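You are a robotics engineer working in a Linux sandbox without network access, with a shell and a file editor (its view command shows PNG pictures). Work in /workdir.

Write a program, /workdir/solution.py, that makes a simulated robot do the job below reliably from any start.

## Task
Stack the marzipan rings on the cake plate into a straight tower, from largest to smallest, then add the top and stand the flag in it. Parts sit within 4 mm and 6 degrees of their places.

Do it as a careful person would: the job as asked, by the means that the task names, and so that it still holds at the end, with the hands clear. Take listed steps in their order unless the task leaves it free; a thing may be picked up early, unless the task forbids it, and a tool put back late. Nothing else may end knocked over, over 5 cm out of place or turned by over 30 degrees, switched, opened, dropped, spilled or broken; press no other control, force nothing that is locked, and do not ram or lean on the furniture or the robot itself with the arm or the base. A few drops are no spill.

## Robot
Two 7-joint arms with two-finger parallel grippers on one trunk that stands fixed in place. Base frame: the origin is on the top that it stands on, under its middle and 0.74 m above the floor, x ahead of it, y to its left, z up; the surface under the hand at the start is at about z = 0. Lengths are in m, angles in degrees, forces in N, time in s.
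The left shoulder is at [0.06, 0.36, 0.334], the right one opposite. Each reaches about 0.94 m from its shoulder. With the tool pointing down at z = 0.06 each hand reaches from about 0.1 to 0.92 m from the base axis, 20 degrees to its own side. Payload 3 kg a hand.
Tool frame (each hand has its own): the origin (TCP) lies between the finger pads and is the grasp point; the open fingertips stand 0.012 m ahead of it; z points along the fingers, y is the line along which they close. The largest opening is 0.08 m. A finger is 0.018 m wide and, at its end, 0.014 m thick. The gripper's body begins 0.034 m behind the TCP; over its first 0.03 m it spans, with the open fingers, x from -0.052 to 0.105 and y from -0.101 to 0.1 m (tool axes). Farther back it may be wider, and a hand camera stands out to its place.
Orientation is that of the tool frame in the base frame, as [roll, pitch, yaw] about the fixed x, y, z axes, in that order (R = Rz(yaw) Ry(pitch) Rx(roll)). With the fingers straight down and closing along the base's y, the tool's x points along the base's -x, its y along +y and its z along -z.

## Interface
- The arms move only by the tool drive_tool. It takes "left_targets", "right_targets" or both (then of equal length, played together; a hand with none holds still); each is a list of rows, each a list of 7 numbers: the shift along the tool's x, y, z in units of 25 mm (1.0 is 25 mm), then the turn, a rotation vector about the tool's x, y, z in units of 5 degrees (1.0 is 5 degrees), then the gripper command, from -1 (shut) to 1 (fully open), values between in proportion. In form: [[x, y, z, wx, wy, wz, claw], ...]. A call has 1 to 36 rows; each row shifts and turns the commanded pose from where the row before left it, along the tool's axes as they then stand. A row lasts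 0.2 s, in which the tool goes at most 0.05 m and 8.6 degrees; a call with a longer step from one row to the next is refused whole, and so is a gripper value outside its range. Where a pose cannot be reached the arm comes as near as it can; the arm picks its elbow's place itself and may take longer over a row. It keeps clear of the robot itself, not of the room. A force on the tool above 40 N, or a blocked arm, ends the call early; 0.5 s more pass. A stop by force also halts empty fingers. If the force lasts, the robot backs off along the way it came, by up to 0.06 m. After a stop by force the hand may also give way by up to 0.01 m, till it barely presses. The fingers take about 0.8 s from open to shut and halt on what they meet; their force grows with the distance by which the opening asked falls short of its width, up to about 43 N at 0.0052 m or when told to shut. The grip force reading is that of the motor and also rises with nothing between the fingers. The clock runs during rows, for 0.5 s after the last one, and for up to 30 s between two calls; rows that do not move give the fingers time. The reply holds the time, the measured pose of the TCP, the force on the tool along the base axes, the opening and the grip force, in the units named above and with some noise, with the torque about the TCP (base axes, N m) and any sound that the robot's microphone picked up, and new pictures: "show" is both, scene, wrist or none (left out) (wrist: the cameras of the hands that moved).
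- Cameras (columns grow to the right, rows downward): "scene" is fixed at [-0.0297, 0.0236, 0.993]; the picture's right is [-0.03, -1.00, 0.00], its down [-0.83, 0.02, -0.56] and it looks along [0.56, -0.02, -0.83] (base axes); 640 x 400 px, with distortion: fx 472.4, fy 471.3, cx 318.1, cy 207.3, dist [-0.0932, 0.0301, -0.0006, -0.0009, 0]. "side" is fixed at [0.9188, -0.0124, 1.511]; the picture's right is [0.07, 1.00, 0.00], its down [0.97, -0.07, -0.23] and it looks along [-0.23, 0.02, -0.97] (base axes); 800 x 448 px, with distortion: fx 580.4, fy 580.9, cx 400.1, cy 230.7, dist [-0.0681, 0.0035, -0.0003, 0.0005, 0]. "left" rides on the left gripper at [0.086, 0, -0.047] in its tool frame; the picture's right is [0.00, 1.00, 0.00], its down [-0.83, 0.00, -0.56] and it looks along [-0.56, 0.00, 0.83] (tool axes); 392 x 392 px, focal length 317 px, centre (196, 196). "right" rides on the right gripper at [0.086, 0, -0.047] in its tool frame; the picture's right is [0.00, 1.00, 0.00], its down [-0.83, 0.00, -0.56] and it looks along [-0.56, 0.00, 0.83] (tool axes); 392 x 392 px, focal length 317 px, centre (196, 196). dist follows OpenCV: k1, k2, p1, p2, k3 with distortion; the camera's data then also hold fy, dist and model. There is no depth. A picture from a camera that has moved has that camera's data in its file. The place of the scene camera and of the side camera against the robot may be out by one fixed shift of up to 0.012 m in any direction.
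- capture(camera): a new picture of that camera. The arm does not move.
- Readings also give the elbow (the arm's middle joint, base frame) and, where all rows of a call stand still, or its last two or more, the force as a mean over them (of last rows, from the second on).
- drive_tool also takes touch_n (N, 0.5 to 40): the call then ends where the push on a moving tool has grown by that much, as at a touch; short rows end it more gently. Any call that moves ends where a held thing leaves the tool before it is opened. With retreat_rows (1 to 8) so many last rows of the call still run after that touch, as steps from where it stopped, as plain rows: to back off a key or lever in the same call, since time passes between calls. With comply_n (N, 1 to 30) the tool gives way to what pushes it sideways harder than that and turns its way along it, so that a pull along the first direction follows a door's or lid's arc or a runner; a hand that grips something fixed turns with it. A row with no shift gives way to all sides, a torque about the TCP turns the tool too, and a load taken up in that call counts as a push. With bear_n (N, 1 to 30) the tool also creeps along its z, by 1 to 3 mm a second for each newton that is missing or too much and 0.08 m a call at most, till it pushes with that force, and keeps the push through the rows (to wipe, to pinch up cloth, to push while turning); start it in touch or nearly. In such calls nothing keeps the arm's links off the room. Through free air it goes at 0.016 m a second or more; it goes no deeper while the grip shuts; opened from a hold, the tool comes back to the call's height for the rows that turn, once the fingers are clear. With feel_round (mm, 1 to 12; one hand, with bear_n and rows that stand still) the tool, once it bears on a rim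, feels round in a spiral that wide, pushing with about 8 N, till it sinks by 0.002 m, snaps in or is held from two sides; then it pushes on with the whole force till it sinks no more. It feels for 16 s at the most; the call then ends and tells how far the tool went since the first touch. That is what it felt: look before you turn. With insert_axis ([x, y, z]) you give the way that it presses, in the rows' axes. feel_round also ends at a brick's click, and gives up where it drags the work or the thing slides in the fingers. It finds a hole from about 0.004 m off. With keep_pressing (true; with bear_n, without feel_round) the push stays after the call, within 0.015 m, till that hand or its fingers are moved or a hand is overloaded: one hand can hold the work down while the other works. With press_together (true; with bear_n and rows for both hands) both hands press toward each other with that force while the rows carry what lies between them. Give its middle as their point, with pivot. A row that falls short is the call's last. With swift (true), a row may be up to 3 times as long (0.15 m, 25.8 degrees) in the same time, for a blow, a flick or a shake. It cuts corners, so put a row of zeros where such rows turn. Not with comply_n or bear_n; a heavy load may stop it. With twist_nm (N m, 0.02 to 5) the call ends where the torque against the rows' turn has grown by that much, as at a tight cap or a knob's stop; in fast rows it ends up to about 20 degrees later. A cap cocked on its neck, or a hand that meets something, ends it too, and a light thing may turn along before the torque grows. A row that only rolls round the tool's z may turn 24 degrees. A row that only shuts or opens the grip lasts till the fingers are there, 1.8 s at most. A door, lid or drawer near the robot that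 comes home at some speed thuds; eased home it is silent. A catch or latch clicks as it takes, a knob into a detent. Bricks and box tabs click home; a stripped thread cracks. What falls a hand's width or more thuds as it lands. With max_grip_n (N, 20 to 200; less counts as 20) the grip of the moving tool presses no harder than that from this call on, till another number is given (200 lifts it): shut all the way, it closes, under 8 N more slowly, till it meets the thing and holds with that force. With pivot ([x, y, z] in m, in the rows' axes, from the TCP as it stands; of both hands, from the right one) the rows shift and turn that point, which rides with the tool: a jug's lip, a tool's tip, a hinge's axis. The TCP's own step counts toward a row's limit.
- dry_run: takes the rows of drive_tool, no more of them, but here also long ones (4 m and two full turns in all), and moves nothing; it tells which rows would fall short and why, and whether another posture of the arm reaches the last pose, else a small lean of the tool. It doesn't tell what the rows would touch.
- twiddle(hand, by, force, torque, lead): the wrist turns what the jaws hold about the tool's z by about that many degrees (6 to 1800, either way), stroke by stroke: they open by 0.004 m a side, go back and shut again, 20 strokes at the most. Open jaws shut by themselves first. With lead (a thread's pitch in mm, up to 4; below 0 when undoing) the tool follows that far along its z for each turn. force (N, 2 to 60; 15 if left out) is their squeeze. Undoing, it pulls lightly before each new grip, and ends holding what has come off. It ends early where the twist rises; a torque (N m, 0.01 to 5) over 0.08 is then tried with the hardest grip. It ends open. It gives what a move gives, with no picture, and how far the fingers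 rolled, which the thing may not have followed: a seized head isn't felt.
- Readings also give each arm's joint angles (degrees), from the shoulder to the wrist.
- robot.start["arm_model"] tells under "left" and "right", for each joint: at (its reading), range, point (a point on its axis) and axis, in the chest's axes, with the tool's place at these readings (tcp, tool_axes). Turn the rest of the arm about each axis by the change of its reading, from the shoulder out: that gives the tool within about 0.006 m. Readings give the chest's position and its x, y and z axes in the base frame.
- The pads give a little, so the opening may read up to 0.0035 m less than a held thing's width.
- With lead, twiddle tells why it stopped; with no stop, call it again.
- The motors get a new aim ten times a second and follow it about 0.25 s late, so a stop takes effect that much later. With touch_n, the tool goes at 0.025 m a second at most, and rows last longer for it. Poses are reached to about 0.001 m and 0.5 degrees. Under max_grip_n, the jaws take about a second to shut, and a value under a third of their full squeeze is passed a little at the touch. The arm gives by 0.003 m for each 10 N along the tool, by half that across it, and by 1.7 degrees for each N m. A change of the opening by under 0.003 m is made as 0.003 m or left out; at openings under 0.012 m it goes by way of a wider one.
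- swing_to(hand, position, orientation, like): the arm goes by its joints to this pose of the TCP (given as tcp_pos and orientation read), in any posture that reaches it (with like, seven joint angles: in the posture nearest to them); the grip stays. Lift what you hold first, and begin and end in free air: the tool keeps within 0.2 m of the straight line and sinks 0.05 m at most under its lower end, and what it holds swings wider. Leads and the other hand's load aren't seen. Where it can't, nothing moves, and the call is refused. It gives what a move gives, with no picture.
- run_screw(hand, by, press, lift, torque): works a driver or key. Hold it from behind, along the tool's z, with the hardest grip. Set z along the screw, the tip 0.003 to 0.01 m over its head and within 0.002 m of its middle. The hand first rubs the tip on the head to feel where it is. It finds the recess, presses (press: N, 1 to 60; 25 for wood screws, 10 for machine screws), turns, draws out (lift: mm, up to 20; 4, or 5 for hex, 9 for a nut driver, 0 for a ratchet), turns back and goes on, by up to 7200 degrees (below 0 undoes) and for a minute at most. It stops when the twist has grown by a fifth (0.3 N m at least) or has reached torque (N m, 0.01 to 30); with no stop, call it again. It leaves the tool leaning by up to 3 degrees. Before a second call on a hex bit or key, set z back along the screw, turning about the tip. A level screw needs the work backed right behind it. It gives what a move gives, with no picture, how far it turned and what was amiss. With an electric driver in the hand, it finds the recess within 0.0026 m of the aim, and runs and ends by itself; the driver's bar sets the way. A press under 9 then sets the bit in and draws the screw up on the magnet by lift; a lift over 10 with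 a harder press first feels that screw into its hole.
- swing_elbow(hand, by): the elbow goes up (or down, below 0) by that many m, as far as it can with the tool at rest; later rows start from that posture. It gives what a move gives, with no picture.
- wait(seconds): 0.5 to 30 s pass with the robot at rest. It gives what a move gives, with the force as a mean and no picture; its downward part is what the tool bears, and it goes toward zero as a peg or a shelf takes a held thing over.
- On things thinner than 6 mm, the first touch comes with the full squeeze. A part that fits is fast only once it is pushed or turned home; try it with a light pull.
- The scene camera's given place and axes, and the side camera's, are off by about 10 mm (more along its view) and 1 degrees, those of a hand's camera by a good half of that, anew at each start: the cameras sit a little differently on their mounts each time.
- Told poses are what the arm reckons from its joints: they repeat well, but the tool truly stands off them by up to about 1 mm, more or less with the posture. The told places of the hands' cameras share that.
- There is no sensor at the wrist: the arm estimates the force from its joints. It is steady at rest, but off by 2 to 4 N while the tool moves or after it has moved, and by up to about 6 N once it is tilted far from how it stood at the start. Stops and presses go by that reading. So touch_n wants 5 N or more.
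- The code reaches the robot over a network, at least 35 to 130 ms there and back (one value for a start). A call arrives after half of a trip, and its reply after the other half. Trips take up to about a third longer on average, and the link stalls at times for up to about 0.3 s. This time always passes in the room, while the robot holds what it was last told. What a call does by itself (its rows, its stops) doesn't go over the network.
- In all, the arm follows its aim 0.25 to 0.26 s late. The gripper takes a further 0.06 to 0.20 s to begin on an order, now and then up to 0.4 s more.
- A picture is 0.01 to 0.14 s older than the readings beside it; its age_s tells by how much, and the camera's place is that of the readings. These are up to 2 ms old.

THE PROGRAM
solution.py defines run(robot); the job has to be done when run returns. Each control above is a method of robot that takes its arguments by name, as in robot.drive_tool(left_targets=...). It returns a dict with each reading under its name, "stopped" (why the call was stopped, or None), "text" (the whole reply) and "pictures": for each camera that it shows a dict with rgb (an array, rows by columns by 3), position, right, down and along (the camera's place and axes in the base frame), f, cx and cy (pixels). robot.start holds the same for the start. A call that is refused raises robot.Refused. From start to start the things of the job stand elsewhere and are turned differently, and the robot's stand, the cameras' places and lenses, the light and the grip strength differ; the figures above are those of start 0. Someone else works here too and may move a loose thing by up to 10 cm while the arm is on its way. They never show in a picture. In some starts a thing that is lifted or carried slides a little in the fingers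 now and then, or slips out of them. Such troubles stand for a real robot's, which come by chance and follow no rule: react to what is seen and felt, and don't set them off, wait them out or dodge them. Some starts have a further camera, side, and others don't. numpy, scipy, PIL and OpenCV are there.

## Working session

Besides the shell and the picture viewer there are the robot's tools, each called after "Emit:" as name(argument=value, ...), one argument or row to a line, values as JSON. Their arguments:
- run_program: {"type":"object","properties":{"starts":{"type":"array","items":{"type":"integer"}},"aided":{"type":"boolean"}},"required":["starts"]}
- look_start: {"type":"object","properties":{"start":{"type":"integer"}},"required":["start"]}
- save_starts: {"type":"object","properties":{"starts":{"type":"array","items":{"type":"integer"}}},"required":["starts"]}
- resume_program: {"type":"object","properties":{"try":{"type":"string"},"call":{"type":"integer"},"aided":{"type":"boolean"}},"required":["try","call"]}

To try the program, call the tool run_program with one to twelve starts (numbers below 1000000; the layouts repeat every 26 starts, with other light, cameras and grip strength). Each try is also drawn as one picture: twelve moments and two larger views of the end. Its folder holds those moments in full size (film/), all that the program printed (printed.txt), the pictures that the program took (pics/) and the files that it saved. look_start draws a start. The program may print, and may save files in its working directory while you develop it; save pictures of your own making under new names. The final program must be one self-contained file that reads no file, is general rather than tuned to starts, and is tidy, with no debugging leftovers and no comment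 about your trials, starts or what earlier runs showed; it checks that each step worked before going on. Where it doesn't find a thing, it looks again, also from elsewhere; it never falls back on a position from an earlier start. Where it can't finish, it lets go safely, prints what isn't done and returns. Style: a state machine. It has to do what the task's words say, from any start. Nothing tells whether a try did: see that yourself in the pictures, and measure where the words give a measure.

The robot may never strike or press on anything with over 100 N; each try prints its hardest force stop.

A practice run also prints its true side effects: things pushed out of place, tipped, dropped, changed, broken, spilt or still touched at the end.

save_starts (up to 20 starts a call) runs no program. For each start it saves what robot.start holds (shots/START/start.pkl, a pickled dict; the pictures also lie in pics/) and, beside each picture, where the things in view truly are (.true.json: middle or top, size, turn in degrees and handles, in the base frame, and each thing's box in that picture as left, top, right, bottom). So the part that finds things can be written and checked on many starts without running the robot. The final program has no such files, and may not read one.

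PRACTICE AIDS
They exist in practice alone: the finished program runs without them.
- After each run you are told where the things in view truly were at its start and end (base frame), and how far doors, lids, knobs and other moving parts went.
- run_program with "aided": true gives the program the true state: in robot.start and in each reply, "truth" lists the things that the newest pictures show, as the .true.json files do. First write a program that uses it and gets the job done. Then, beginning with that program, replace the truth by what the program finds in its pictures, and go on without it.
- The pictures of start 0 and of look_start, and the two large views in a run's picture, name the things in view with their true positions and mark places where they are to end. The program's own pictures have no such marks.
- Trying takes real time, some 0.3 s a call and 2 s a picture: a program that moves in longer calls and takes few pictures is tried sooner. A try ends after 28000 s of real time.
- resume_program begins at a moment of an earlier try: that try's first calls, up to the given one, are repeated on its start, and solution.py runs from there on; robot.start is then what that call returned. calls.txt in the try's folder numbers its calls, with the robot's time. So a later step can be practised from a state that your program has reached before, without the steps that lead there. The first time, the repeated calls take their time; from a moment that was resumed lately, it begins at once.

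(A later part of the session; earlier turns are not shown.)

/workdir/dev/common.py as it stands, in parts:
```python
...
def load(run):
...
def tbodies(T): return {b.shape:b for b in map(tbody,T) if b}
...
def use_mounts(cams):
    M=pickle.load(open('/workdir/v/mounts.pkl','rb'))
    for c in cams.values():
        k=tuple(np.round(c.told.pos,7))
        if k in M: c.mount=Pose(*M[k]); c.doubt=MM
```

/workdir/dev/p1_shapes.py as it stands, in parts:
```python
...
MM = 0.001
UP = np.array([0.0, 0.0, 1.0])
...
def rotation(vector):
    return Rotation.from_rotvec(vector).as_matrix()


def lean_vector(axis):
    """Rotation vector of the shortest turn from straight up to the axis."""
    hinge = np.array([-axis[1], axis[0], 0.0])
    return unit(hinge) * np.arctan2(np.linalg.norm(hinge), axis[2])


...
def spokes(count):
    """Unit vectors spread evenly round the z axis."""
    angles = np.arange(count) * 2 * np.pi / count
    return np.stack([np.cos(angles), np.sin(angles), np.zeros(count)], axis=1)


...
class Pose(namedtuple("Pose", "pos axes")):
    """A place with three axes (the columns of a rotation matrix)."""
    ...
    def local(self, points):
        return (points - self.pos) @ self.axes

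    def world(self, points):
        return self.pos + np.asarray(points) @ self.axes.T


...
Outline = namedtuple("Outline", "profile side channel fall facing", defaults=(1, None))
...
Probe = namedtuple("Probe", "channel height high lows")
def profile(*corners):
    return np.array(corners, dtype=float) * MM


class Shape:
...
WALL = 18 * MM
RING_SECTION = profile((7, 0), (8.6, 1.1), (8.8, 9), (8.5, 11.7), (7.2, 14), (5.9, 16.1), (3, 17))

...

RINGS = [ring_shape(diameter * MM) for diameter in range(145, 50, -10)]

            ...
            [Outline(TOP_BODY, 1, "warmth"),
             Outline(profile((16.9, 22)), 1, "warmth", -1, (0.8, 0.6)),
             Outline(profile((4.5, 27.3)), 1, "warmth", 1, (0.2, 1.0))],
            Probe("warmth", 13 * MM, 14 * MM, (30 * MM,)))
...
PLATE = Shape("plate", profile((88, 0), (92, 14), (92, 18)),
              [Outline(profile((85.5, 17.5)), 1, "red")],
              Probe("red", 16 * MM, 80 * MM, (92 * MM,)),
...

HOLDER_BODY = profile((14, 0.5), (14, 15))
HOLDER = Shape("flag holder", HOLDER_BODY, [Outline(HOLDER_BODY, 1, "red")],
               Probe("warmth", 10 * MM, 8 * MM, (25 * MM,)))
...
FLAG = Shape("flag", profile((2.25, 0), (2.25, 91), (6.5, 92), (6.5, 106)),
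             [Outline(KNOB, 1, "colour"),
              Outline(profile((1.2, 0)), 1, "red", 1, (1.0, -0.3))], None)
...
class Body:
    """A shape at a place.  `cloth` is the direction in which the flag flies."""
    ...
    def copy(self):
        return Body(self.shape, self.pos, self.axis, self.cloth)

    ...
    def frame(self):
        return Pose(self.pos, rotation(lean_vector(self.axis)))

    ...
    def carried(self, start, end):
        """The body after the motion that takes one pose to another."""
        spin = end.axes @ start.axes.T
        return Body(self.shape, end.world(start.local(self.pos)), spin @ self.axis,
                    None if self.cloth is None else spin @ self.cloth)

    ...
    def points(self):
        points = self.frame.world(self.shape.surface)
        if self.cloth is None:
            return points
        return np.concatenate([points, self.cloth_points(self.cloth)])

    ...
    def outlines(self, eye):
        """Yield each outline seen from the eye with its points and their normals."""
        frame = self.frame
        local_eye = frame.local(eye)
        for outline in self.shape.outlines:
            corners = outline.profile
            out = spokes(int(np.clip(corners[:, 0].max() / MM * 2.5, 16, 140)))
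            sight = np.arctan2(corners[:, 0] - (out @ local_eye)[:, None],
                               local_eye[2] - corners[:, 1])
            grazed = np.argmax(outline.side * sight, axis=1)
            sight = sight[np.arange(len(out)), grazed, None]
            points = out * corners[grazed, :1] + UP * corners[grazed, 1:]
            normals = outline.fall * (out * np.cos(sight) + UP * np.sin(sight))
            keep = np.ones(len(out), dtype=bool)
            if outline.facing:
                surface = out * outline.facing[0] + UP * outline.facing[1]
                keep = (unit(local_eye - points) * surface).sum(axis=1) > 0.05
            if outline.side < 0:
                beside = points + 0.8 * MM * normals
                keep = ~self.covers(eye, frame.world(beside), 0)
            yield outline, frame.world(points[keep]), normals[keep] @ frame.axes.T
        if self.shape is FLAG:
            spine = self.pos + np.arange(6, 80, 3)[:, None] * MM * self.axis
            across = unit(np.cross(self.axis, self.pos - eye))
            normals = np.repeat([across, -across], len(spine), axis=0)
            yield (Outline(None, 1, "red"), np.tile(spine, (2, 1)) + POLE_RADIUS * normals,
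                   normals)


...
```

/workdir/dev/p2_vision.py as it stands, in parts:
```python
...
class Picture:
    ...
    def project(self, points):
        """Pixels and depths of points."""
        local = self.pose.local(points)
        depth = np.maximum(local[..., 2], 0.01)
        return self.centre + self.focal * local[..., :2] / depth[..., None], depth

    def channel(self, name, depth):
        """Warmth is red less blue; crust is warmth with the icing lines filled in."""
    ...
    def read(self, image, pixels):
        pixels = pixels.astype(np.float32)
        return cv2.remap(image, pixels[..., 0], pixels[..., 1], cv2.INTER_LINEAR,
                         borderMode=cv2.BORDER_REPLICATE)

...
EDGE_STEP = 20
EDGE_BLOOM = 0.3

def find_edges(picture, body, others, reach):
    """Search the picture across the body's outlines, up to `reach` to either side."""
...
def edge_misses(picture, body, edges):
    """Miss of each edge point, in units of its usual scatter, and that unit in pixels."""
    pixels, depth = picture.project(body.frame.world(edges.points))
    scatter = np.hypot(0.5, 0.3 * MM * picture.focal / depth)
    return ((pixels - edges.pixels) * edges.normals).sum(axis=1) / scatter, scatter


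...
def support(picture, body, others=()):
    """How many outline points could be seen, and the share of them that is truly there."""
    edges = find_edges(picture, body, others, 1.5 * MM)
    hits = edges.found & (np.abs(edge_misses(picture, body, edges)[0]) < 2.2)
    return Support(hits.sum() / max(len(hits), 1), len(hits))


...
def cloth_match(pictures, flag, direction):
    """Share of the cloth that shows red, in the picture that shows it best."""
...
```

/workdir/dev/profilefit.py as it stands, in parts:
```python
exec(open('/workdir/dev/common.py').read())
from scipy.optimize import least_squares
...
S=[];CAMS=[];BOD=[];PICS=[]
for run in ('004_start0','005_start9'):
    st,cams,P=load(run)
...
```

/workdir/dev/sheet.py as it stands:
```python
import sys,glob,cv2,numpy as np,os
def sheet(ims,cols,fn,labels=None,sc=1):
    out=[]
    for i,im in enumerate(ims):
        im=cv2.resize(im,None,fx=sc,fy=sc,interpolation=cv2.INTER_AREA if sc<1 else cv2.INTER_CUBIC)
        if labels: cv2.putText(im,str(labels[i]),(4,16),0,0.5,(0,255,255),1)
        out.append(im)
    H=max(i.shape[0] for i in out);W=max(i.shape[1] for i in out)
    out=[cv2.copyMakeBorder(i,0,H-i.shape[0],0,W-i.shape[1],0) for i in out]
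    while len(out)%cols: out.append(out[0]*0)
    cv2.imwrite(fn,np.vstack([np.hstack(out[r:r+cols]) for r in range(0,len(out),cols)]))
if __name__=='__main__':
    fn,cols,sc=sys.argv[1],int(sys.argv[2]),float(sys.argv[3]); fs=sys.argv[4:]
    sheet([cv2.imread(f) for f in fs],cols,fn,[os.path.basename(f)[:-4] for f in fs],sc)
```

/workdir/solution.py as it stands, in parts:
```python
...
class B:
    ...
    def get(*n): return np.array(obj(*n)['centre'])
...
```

```bash
cd /workdir; python3 - <<'E'
s=open('dev/p1_shapes.py').read()
a=s.index("RING_SECTION = "); b=s.index("RINGS = [")
s=s[:a]+'''RING_OUTSIDE = profile((6.3, 0), (8.9, 1.1), (8.8, 11.6), (6.5, 15.7), (2, 17))
RING_INSIDE = profile((-5, 0), (-7.6, 1.1), (-8.4, 5.8), (-8.1, 11.6), (-5.9, 15.7), (-2, 17))


def ring_shape(diameter):
    middle = (diameter - WALL) / 2
    outer, inner = RING_OUTSIDE + [middle, 0], RING_INSIDE + [middle, 0]
    return Shape(f"{diameter / MM:.0f} mm ring", outer,
                 [Outline(outer, 1, "crust"), Outline(inner, -1, "crust", -1)],
                 Probe("crust", 8 * MM, middle, (middle + 17 * MM, max(middle - 15 * MM, 0))),
                 inner)


'''+s[b:]
import re
s=re.sub(r"TOP_BODY = .*","TOP_BODY = profile((19.4, 0), (20.9, 2), (20.8, 16), (16.9, 22), (11, 25.3), (4.5, 27.5))",s)
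s=s.replace("profile((16.9, 22)), 1","profile((17, 22.1)), 1").replace("profile((4.5, 27.3)), 1","profile((4.5, 27.5)), 1").replace("profile((85.5, 17.5))","profile((85.4, 17.5))").replace("profile((14, 0.5), (14, 15))","profile((13.8, 0), (13.8, 15))")
open('dev/p1_shapes.py','w').write(s)
s=open('dev/p2_vision.py').read()
s=s.replace("EDGE_BLOOM = 0.3","EDGE_BLOOM = 0.4")
open('dev/p2_vision.py','w').write(s)
E
cat > /tmp/a.py <<'E'
import json,glob,pickle,numpy as np
np.set_printoptions(precision=3,suppress=True,linewidth=200)
for s in list(range(26))+[26,35,39]:
    st=pickle.load(open(f'/workdir/shots/{s}/start.pkl','rb'))
    T={}
    for f in glob.glob(f'/workdir/shots/{s}/pics/*.true.json'):
        d=json.load(open(f)); d=d if isinstance(d,list) else d.get('things',d)
        for o in d: T[(o['name'],round(o['size'][0],3))]=o
    g=lambda n:[o for k,o in T.items() if n in k[0]]
    b=g('board')[0]; f=g('flag'); l=g('leaflet'); pl=g('plate')[0]
    y=np.radians(b['yaw']-90); R=np.array([[np.cos(y),-np.sin(y)],[np.sin(y),np.cos(y)]]); bc=np.array(b['centre'][:2])
    loc=lambda p:(np.array(p[:2])-bc)@R
    fy=np.radians(f[0]['yaw']); pole=np.array(f[0]['centre'][:2])-.02*np.array([np.cos(fy),np.sin(fy)])
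    print(s,'board',bc,b['yaw'],b['foot_top_z'],'pole',loc(pole),f[0]['yaw'],'plate',loc(pl['centre']),pl['foot_top_z'][0],'leaf',(loc(l[0]['centre']),l[0]['yaw']-b['yaw']) if l else None,st['chest position'],len(g('ring')),'side' in st['pictures'])
print(st['arm_model']['right'])
print(st['arm_model']['left'])
E
python3 /tmp/a.py
```

```text
0 board [ 0.51  -0.006] 90.0 [0.0, 0.025] pole [0.125 0.05 ] 90.0 plate [-0.045  0.   ] 0.011 leaf None [-0.0002, 0.0001, 0.3343] 10 True
1 board [ 0.56  -0.004] 91.0 [0.0, 0.025] pole [0.125 0.05 ] 91.0 plate [-0.045 -0.   ] 0.011 leaf (array([-0.315, -0.075]), -5.0) [0.0, 0.0, 0.334] 11 True
2 board [ 0.524 -0.021] 90.0 [0.0, 0.025] pole [0.126 0.05 ] 90.0 plate [-0.045  0.   ] 0.011 leaf (array([-0.296, -0.017]), -3.0) [0.0001, 0.0001, 0.3341] 11 True
3 board [0.516 0.07 ] 90.0 [0.0, 0.025] pole [0.125 0.051] 90.0 plate [-0.045  0.   ] 0.011 leaf (array([-0.33 , -0.072]), 7.0) [-0.0, -0.0, 0.3342] 11 True
4 board [0.569 0.01 ] 90.0 [0.0, 0.025] pole [0.125 0.052] 90.0 plate [-0.045  0.   ] 0.011 leaf (array([-0.324,  0.045]), 5.0) [0.0001, -0.0, 0.334] 11 True
5 board [ 0.515 -0.042] 89.0 [0.0, 0.025] pole [0.124 0.052] 89.0 plate [-0.045  0.   ] 0.011 leaf None [0.0, 0.0, 0.334] 10 True
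6 board [ 0.524 -0.029] 90.0 [0.0, 0.025] pole [0.125 0.051] 90.0 plate [-0.045 -0.001] 0.011 leaf None [0.0001, 0.0, 0.3341] 10 True
7 board [0.515 0.037] 90.0 [0.0, 0.025] pole [0.125 0.052] 90.0 plate [-0.045  0.   ] 0.011 leaf (array([-0.312, -0.033]), 6.0) [0.0, -0.0001, 0.3341] 11 True
8 board [ 0.527 -0.005] 91.0 [0.0, 0.025] pole [0.125 0.051] 91.0 plate [-0.056 -0.006] 0.011 leaf (array([-0.341, -0.017]), 1.0) [-0.0001, 0.0001, 0.3339] 11 True
9 board [ 0.512 -0.003] 90.0 [0.0, 0.025] pole [0.125 0.053] 90.0 plate [-0.045  0.   ] 0.011 leaf None [-0.0001, 0.0, 0.334] 10 True
10 board [ 0.51  -0.069] 90.0 [0.0, 0.025] pole [0.125 0.051] 90.0 plate [-0.045  0.   ] 0.011 leaf (array([-0.317,  0.021]), 4.0) [0.0001, -0.0, 0.334] 11 True
11 board [0.518 0.067] 89.0 [0.0, 0.025] pole [0.126 0.05 ] 89.0 plate [-0.042  0.043] 0.011 leaf None [0.0001, 0.0, 0.334] 10 True
12 board [0.669 0.016] 89.0 [0.0, 0.025] pole [0.125 0.052] 89.0 plate [-0.045  0.   ] 0.011 leaf (array([-0.337,  0.045]), -10.0) [0.0001, 0.0001, 0.334] 11 True
13 board [0.565 0.005] 90.0 [0.0, 0.025] pole [0.125 0.051] 90.0 plate [-0.045  0.   ] 0.011 leaf (array([-0.32 , -0.057]), 10.0) [-0.0001, 0.0, 0.334] 11 True
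14 board [ 0.568 -0.063] 92.0 [0.0, 0.025] pole [0.125 0.051] 92.0 plate [-0.045 -0.   ] 0.011 leaf (array([-0.318,  0.062]), 3.0) [0.0002, 0.0001, 0.334] 11 True
15 board [0.571 0.061] 90.0 [0.0, 0.025] pole [0.126 0.051] 90.0 plate [-0.045  0.001] 0.011 leaf (array([-0.306,  0.095]), 0.0) [-0.0001, 0.0001, 0.3339] 11 True
16 board [0.515 0.055] 90.0 [0.0, 0.025] pole [0.125 0.051] 90.0 plate [-0.045  0.   ] 0.011 leaf (array([-0.295,  0.   ]), 0.0) [-0.0, 0.0001, 0.334] 11 True
17 board [ 0.565 -0.004] 88.0 [0.0, 0.025] pole [0.125 0.051] 88.0 plate [-0.045 -0.001] 0.011 leaf (array([-0.338,  0.045]), -7.0) [-0.0, 0.0, 0.3339] 11 True
18 board [ 0.518 -0.011] 90.0 [0.0, 0.025] pole [0.124 0.052] 90.0 plate [-0.045 -0.001] 0.011 leaf None [0.0002, 0.0001, 0.3342] 10 True
19 board [0.518 0.013] 88.0 [0.0, 0.025] pole [0.125 0.051] 88.0 plate [-0.045 -0.001] 0.011 leaf None [0.0, 0.0001, 0.3341] 10 True
20 board [0.514 0.056] 91.0 [0.0, 0.025] pole [0.126 0.051] 91.0 plate [-0.045 -0.   ] 0.011 leaf (array([-0.314, -0.023]), 1.0) [-0.0002, -0.0002, 0.3338] 11 True
21 board [0.525 0.003] 89.0 [0.0, 0.025] pole [0.125 0.052] 89.0 plate [-0.045  0.   ] 0.011 leaf None [0.0001, -0.0001, 0.3341] 10 True
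22 board [ 0.519 -0.066] 88.0 [0.0, 0.025] pole [0.125 0.051] 88.0 plate [-0.045  0.   ] 0.011 leaf None [-0.0001, -0.0002, 0.334] 10 True
23 board [0.508 0.035] 89.0 [0.0, 0.025] pole [0.125 0.051] 89.0 plate [-0.045 -0.001] 0.011 leaf (array([-0.324, -0.038]), -4.0) [0.0, -0.0002, 0.334] 11 True
24 board [0.516 0.015] 90.0 [0.0, 0.025] pole [0.125 0.05 ] 90.0 plate [-0.045  0.   ] 0.011 leaf None [-0.0002, -0.0, 0.334] 10 True
25 board [ 0.51  -0.051] 91.0 [0.0, 0.025] pole [0.125 0.051] 91.0 plate [-0.045 -0.   ] 0.011 leaf (array([-0.32 ,  0.077]), 5.0) [-0.0001, 0.0, 0.334] 11 True
26 board [ 0.51  -0.006] 90.0 [0.0, 0.025] pole [0.125 0.051] 90.0 plate [-0.045  0.   ] 0.011 leaf None [0.0001, -0.0, 0.334] 10 True
35 board [ 0.512 -0.002] 90.0 [0.0, 0.025] pole [0.125 0.052] 90.0 plate [-0.045 -0.001] 0.011 leaf None [-0.0001, 0.0001, 0.334] 10 True
39 board [0.565 0.005] 90.0 [0.0, 0.025] pole [0.125 0.051] 90.0 plate [-0.045  0.   ] 0.011 leaf None [-0.0001, -0.0001, 0.334] 10 True
{'at': [5.74, -6.8, 3.91, 126.02, 0.53, 60.78, 9.36], 'range': [[-164.0, 164.0], [-99.0, 99.0], [-164.0, 164.0], [6.0, 174.0], [-164.0, 164.0], [-33.0, 179.0], [-209.0, 119.0]], 'point': [[0.06, -0.36, 0.0], [0.06, -0.36, 0.0], [0.0228, -0.3637, 0.3138], [0.1035, -0.35, 0.3236], [0.4738, -0.2882, 0.208], [0.4738, -0.2882, 0.208], [0.5606, -0.2739, 0.101]], 'axis': [[0.0, 0.0, 1.0], [-0.1, 0.995, 0.0], [-0.1178, -0.0118, 0.993], [-0.1671, 0.9859, -0.0081], [0.861, 0.1419, -0.4883], [-0.1626, 0.9867, 0.0], [-0.0002, 0.0, -1.0]], 'slides': [False, False, False, False, False, False, False], 'tcp': [0.5606, -0.2739, 0.001], 'tool_axes': [[-1.0, 0.0, 0.0002], [0.0, 1.0, 0.0], [-0.0002, 0.0, -1.0]]}
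{'at': [7.83, 7.96, 5.43, 112.71, -0.87, 59.35, 13.65], 'range': [[-164.0, 164.0], [-99.0, 99.0], [-164.0, 164.0], [6.0, 174.0], [-164.0, 164.0], [-33.0, 179.0], [-209.0, 119.0]], 'point': [[0.06, 0.36, 0.0], [0.06, 0.36, 0.0], [0.1034, 0.354, 0.313], [0.1829, 0.3352, 0.3016], [0.5451, 0.2485, 0.1769], [0.5451, 0.2485, 0.1769], [0.6306, 0.2278, 0.0699]], 'axis': [[0.0, 0.0, -1.0], [0.1362, 0.9907, 0.0], [-0.1373, 0.0189, -0.9904], [0.2284, 0.9735, -0.0131], [-0.8361, 0.2031, 0.5096], [0.236, 0.9717, 0.0], [-0.0002, 0.0, 1.0]], 'slides': [False, False, False, False, False, False, False], 'tcp': [0.6307, 0.2278, -0.0301], 'tool_axes': [[-1.0, 0.0001, -0.0002], [0.0001, 1.0, 0.0], [0.0002, 0.0, -1.0]]}
```

View /workdir/start0/pics/000_side.png

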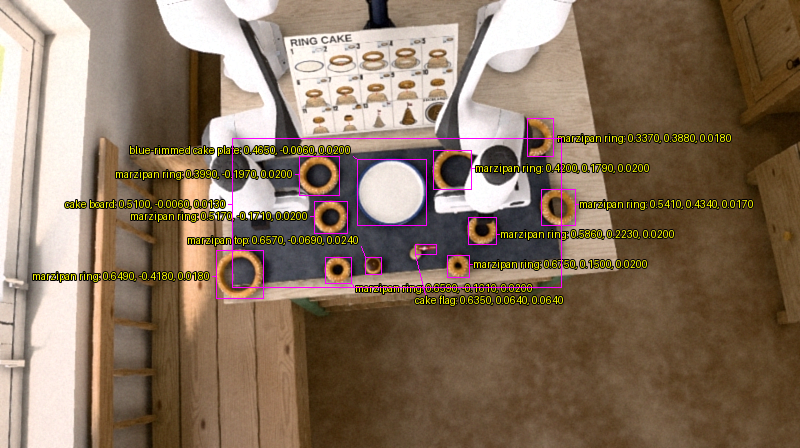

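```bash
cd /workdir; cat > /tmp/a.py <<'E'
exec(open('/workdir/dev/common.py').read())
st,cams,P=load('005_start9'); use_mounts(cams)
F=P[87:]
def ov(p,b,c,r,sc):
    c=p.project(c)[0].astype(int); x0,y0=np.clip(c-r,0,392-2*r); x1,y1=x0+2*r,y0+2*r
    im=cv2.resize(np.clip(p.rgb[y0:y1,x0:x1,::-1]*1.1,0,255).astype('u1'),None,fx=sc,fy=sc,interpolation=cv2.INTER_CUBIC)
    e=find_edges(p,b,[],1.5*MM); ok=e.found&(abs(edge_misses(p,b,e)[0])<2.2)
    for u,k in zip(p.project(b.frame.world(e.points))[0],ok): cv2.circle(im,tuple(int(a) for a in (u+.5-[x0,y0])*sc*8-4),16,(0,255,0) if k else (255,0,255),-1,cv2.LINE_AA,3)
    return im
f=tbodies(st['truth'])[FLAG]; print(f.pos)
h=Body(HOLDER,[*f.pos[:2],.0112]); fit([(p,h) for p in F[:4]],{h:LEVEL}); print('holder',h.pos*1000)
f=Body(FLAG,h.pos); 
for ps in (F[:1],F[1:2],F[2:3],F[:3],F[:4]):
    g=f.copy(); fit([(p,g) for p in ps],{g:Belief((.5*MM,.5*MM,1*MM),(3,3,3))},[h],NARROW); print((g.pos-f.pos)*1000,np.degrees(lean_vector(g.axis)),[round(support(p,g,[h]).share,2) for p in ps])
ims=[ov(p,g,g.pos+g.axis*.1,40,4) for p in F[:4]];labs=[p.tag for p in F[:4]]
held=g.carried(F[4].tool,Pose(np.zeros(3),np.eye(3))); print(held.pos*1000)
for p in F[5:9]:
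    d=held.carried(Pose(np.zeros(3),np.eye(3)),p.tool)
    fit([(p,d)],{d:Belief((.01,.004,.001),(3,6,1),p.tool.axes)},reaches=NARROW)
    print(p.tag,p.tool.local(d.pos)*1000,p.tool.local(d.pos+.1*d.axis)*1000,support(p,d))
    ims+= [ov(p,d,d.pos,20,8),ov(p,d,d.pos+d.axis*.1,40,4)]; labs+=[p.tag]*2
t=tbodies(F[-1].truth)[TOP]; t.pos[2]=.192
for p in F[7:9]+F[-2:]:
    u=t.copy(); fit([(p,u)],{u:Belief((.005,.005,.0007),(1,1,1))},reaches=NARROW); print('top',p.tag,u.pos*1000,support(p,u))
g=Body(FLAG,u.pos+[0,0,.003])
for ps in (F[-2:-1],F[-1:],F[-2:]):
    d=g.copy(); fit([(p,d) for p in ps],{d:Belief((.7*MM,.7*MM,3*MM),(5,5,5))},[u],WIDE); print((d.pos-g.pos)*1000,np.degrees(lean_vector(d.axis)),[round(support(p,d,[u]).share,2) for p in ps])
ims+=[ov(p,d,d.pos+d.axis*.07,80,2) for p in F[-2:]]; labs+=['a','b']
print([round(cloth_match(F[-1:],d,v),2) for v in spokes(24)])
print([round(cloth_match(P[:1],f,v),2) for v in spokes(24)])
sheet(ims,4,'v/a.png',labs)
E
python3 /tmp/a.py
```

```text
[0.64 0.05 0.01]
holder [636.57  49.2   11.22]
[ 0.04  0.01 -0.1 ] [-0.48  0.07  0.  ] [np.float64(0.86)]
[ 0.01 -0.   -0.06] [-0.24 -0.34  0.  ] [np.float64(0.55)]
[ 0.01  0.02 -0.21] [-0.75 -0.08  0.  ] [np.float64(0.83)]
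[ 0.06  0.03 -0.28] [-0.6  -0.06  0.  ] [np.float64(0.86), np.float64(0.55), np.float64(0.83)]
[ 0.06  0.04 -0.38] [-0.68 -0.06  0.  ] [np.float64(0.86), np.float64(0.57), np.float64(0.83), np.float64(0.85)]
[  0.7    0.83 102.05]
flift [ -0.62   0.72 102.23] [-5.97 -0.2   2.37] Support(share=np.float64(1.0), count=58)
fup [ -0.42   0.68 102.22] [-5.98 -0.18  2.38] Support(share=np.float64(1.0), count=58)
fover [ -0.36   0.64 102.19] [-0.4  -0.19  2.2 ] Support(share=np.float64(0.9836065573770492), count=61)
fnear [ -0.53   0.61 102.24] [-2.91 -0.18  2.28] Support(share=np.float64(0.9827586206896551), count=58)
top fover [466.25  -2.13 191.65] Support(share=np.float64(0.7181818181818181), count=110)
top fnear [466.23  -1.77 191.63] Support(share=np.float64(0.7090909090909091), count=110)
top fclear [465.39  -4.34 191.82] Support(share=np.float64(0.6090909090909091), count=110)
top fcheck [465.3   -4.71 191.9 ] Support(share=np.float64(0.64), count=100)
[-0.08  0.07 -1.56] [-6.16  0.44  0.  ] [np.float64(0.89)]
[-0.   -0.03 -1.03] [-0.77 -3.06  0.  ] [np.float64(0.85)]
[ 0.06 -0.15  1.65] [-3.67  0.34  0.  ] [np.float64(0.82), np.float64(0.77)]
[0.0, 0.0, 0.0, 0.15, 0.31, 0.45, 0.58, 0.51, 0.31, 0.25, 0.3, 0.2, 0.17, 0.19, 0.0, 0.0, 0.0, 0.0, 0.0, 0.0, 0.0, 0.0, 0.0, 0.0]
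[0.0, 0.0, 0.0, 0.0, 0.0, 0.0, 0.03, 0.0, 0.0, 0.0, 0.0, 0.0, 0.0, 0.0, 0.0, 0.0, 0.0, 0.0, 0.0, 0.0, 0.0, 0.0, 0.0, 0.0]
```

View /workdir/v/a.png

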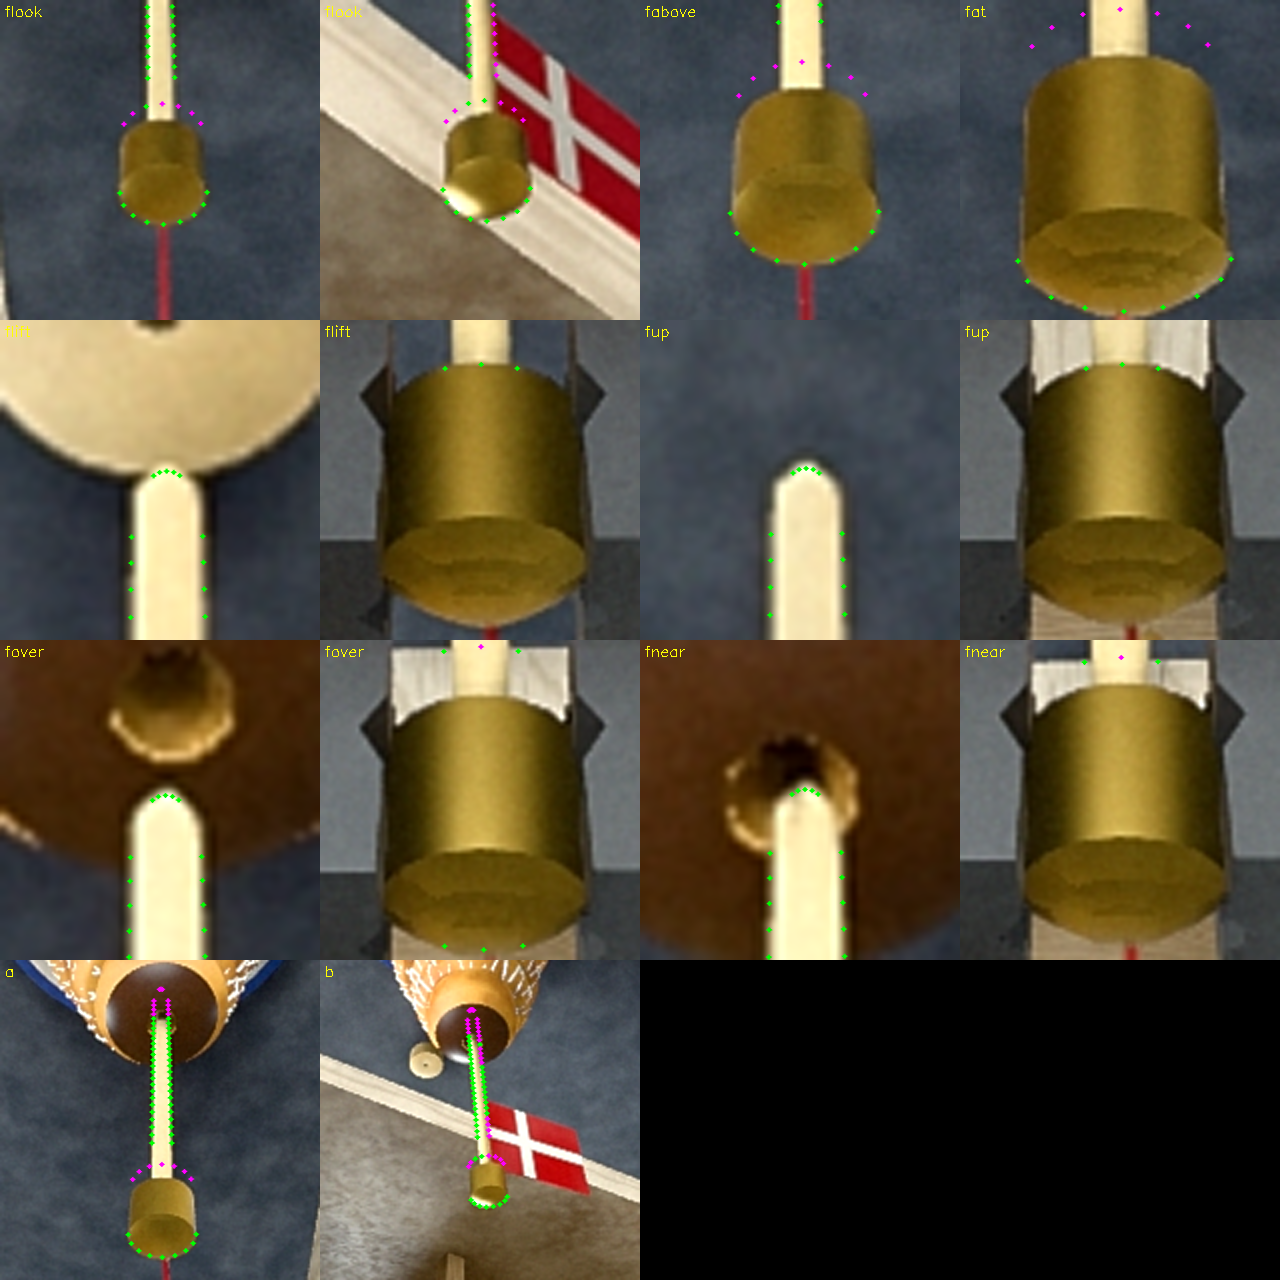

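```bash
cd /workdir; sed -i 's/MM \* 2.5, 16, 140/MM * 2.5, 28, 140/' dev/p1_shapes.py; cat > /tmp/a.py <<'E'
exec(open('/workdir/dev/common.py').read())
st,cams,P=load('005_start9'); use_mounts(cams)
F=P[87:]
h=Body(HOLDER,[.63657,.0492,.0112])
res=[]
for r in (6,6.25,6.5):
  for lo in (95,96,97,98,99):
    for hi in (105,106,107):
        FLAG.outlines[0]=Outline(profile((r,lo),(r,hi)),1,'colour')
        g=Body(FLAG,h.pos); fit([(p,g) for p in F[:4]],{g:Belief((.5*MM,.5*MM,.05*MM),(3,3,3))},[h],NARROW)
        c=0
        for p in F[:4]:
            e=find_edges(p,g,[h],1.5*MM); m=edge_misses(p,g,e)[0]; k=e.points[:,2]>.09
            c+=np.where(e.found,np.minimum(m*m,4),4)[k].mean()
        res.append((round(c,2),r,lo,hi,np.degrees(lean_vector(g.axis))))
for r in sorted(res,key=lambda r:r[0])[:6]: print(r)
p=F[1]; g=Body(FLAG,h.pos,rotation(np.radians([-.6,0,0]))@UP)
ys,zs=np.arange(-5,56,2),np.arange(104,55,-2)
pts=np.array([[g.pos+g.axis*z*MM+np.array([0,y*MM,0]) for y in ys] for z in zs])
v=p.read(p.channel('cloth',1),p.project(pts)[0])
print('    ',''.join('%4d'%y for y in ys))
for z,row in zip(zs,v): print('%4d'%z,''.join('%4d'%a for a in row))
E
python3 /tmp/a.py
```

```text
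(np.float64(1.58), 6.25, 96, 106, array([-0.68, -0.1 ,  0.  ]))
(np.float64(1.59), 6, 96, 106, array([-0.66, -0.09,  0.  ]))
(np.float64(2.04), 6.5, 96, 105, array([-0.95, -0.08,  0.  ]))
(np.float64(2.15), 6.25, 95, 105, array([-1.27, -0.04,  0.  ]))
(np.float64(2.43), 6, 95, 106, array([-0.96, -0.07,  0.  ]))
(np.float64(2.72), 6.25, 96, 105, array([-0.9 , -0.05,  0.  ]))
       -5  -3  -1   1   3   5   7   9  11  13  15  17  19  21  23  25  27  29  31  33  35  37  39  41  43  45  47  49  51  53  55
 104  -65 -62 -55 -47 -45 -46 -39 -91 -91 -90 -89 -87 -91 -93 -94 -96 -98 -96 -96 -99 -97 -95 -96 -95 -92 -96 -92 -95 -90 -89 -89
 102  -58 -74 -57 -51 -48 -46 -46 -72 -83 -83 -84 -88 -87 -88 -92 -90 -96 -94 -97 -96 -96 -96 -98 -96 -95 -96 -95 -90 -96 -93 -90
 100  -52 -51 -63 -56 -47 -50 -52 -40 -84 -86 -83 -84 -85 -83 -86 -86 -86 -89 -89 -89 -88 -85 -91 -88 -88 -89 -90 -85 -89 -89 -88
  98  -55 -47 -46 -60 -50 -47 -52 -47 -90 -94 -94 -95 -94 -93 -92 -98 -91 -94 -95 -96 -96 -95 -92 -94 -92 -97 -93 -91 -91 -97 -90
  96  -48 -49 -49 -49 -53 -50 -52 -48 -92 -92 -92 -93 -95 -95 -93 -94 -94 -98 -94 -94-100 -99 -99 -98 -93 -96 -95 -95 -93 -95 -96
  94  -68 -43 -49 -49 -50 -49 -44 -36 -72 -87 -86 -89 -89 -93 -90 -89 -92 -94 -92 -93 -90 -94 -89 -91 -91 -90 -89 -89 -91 -91 -90
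  92  -92 -43 -47 -48 -50 -49 -42 -15 -43 -52 -63 -75 -78 -74 -75 -74 -89 -81 -83 -81 -84 -81 -88 -82 -88 -87 -96 -96 -94 -94 -94
  90  -96 -94 -45 -47 -52 -52 -39 -10  53  63  52  -5 -29 -16  39  51  34  21  24  16  22  14  12   0  -1 -17 -55 -91 -91 -89 -87
  88  -92 -95-114 -47 -50 -52 -41  -5  73 112 103  19 -71 -67  40 120 125 115 115 113 117 113 118 106 107  94  52 -68 -87 -85 -83
  86  -90 -92-113-101 -38 -42 -35   5  82 118 111  15 -72 -74  18 116 125 126 129 127 126 130 131 128 128 125  64 -43 -89 -89 -86
  84  -91 -95-111 -93 -11  16  -5  32  92 117 111  20 -77 -78  20 113 129 126 126 128 127 129 134 130 129 124  71 -52 -85 -83 -81
  82  -83 -90-111 -91   0  89  82  87 110 127 110  25 -76 -79  29 114 124 129 129 125 127 129 130 127 127 126  84 -62 -89 -92 -84
  80  -33 -49-111 -91   0 101 116 112 117 121 111  14 -81 -74  23 114 125 127 127 127 125 126 127 124 123 125  86   0 -61 -54 -59
  78  -36 -67-116 -89 -22  81 100 101 100 106 102   9 -79 -78   8 100 116 116 119 121 122 119 121 120 119 117  88   2 -37 -44 -44
  76  -37 -62-118 -92 -44   3  23  22  30  31  39  -5 -78 -84 -19  41  62  64  72  76  77  80  82  83  92  89  72   7 -37 -45 -47
  74  -41 -63-115 -92 -58 -68 -65 -59 -63 -63 -58 -58 -78 -84 -69 -53 -45 -46 -35 -32 -27 -17 -18  -6 -15  -2  -3  -3 -37 -44 -46
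  72  -39 -63-112 -93 -48 -69 -70 -70 -73 -76 -80 -81 -80 -83 -81 -80 -79 -77 -79 -82 -81 -82 -78 -79 -79 -79 -79 -33 -39 -43 -46
  70  -38 -72-109 -87 -13   0   1 -10 -11 -15 -34 -61 -84 -77 -50 -37 -46 -47 -54 -57 -62 -63 -63 -68 -67 -76 -83 -55 -39 -44 -43
  68  -41 -73-113 -87   2  85  88  90  84  80  61 -20 -82 -73  17  57  56  51  47  43  37  32  29  19  19  10 -18 -40 -40 -41 -41
  66  -40 -78-114 -89   8 103 118 119 117 117  99 -11 -80 -75  37 106 112 109 108 104 107 102 104  97  99  90  61  -9 -36 -45 -42
  64  -37 -88-110 -87  11 107 124 123 124 124 106  -4 -79 -72  39 116 123 123 121 125 123 125 122 122 122 118  75   8 -33 -40 -41
  62  -38 -87-113 -85  10 105 123 123 119 125 102   5 -80 -69  37 115 123 125 124 125 128 126 127 126 127 119  87   3 -28 -39 -40
  60  -39 -94-114 -81   7 104 119 118 122 121 100   2 -79 -68  34 111 123 123 122 123 126 127 129 127 125 121  88  10 -31 -36 -37
  58  -36 -90-110 -81  -3  86  99 107 107 109  95  -5 -75 -74  31 103 114 117 115 118 119 121 123 123 122 122  78  10 -34 -38 -40
  56  -37 -91-110 -79 -26  29  43  50  55  58  54  -3 -75 -74   7  62  83  80  78  82  85  90  94  98  97  95  72  -4 -35 -40 -38
```

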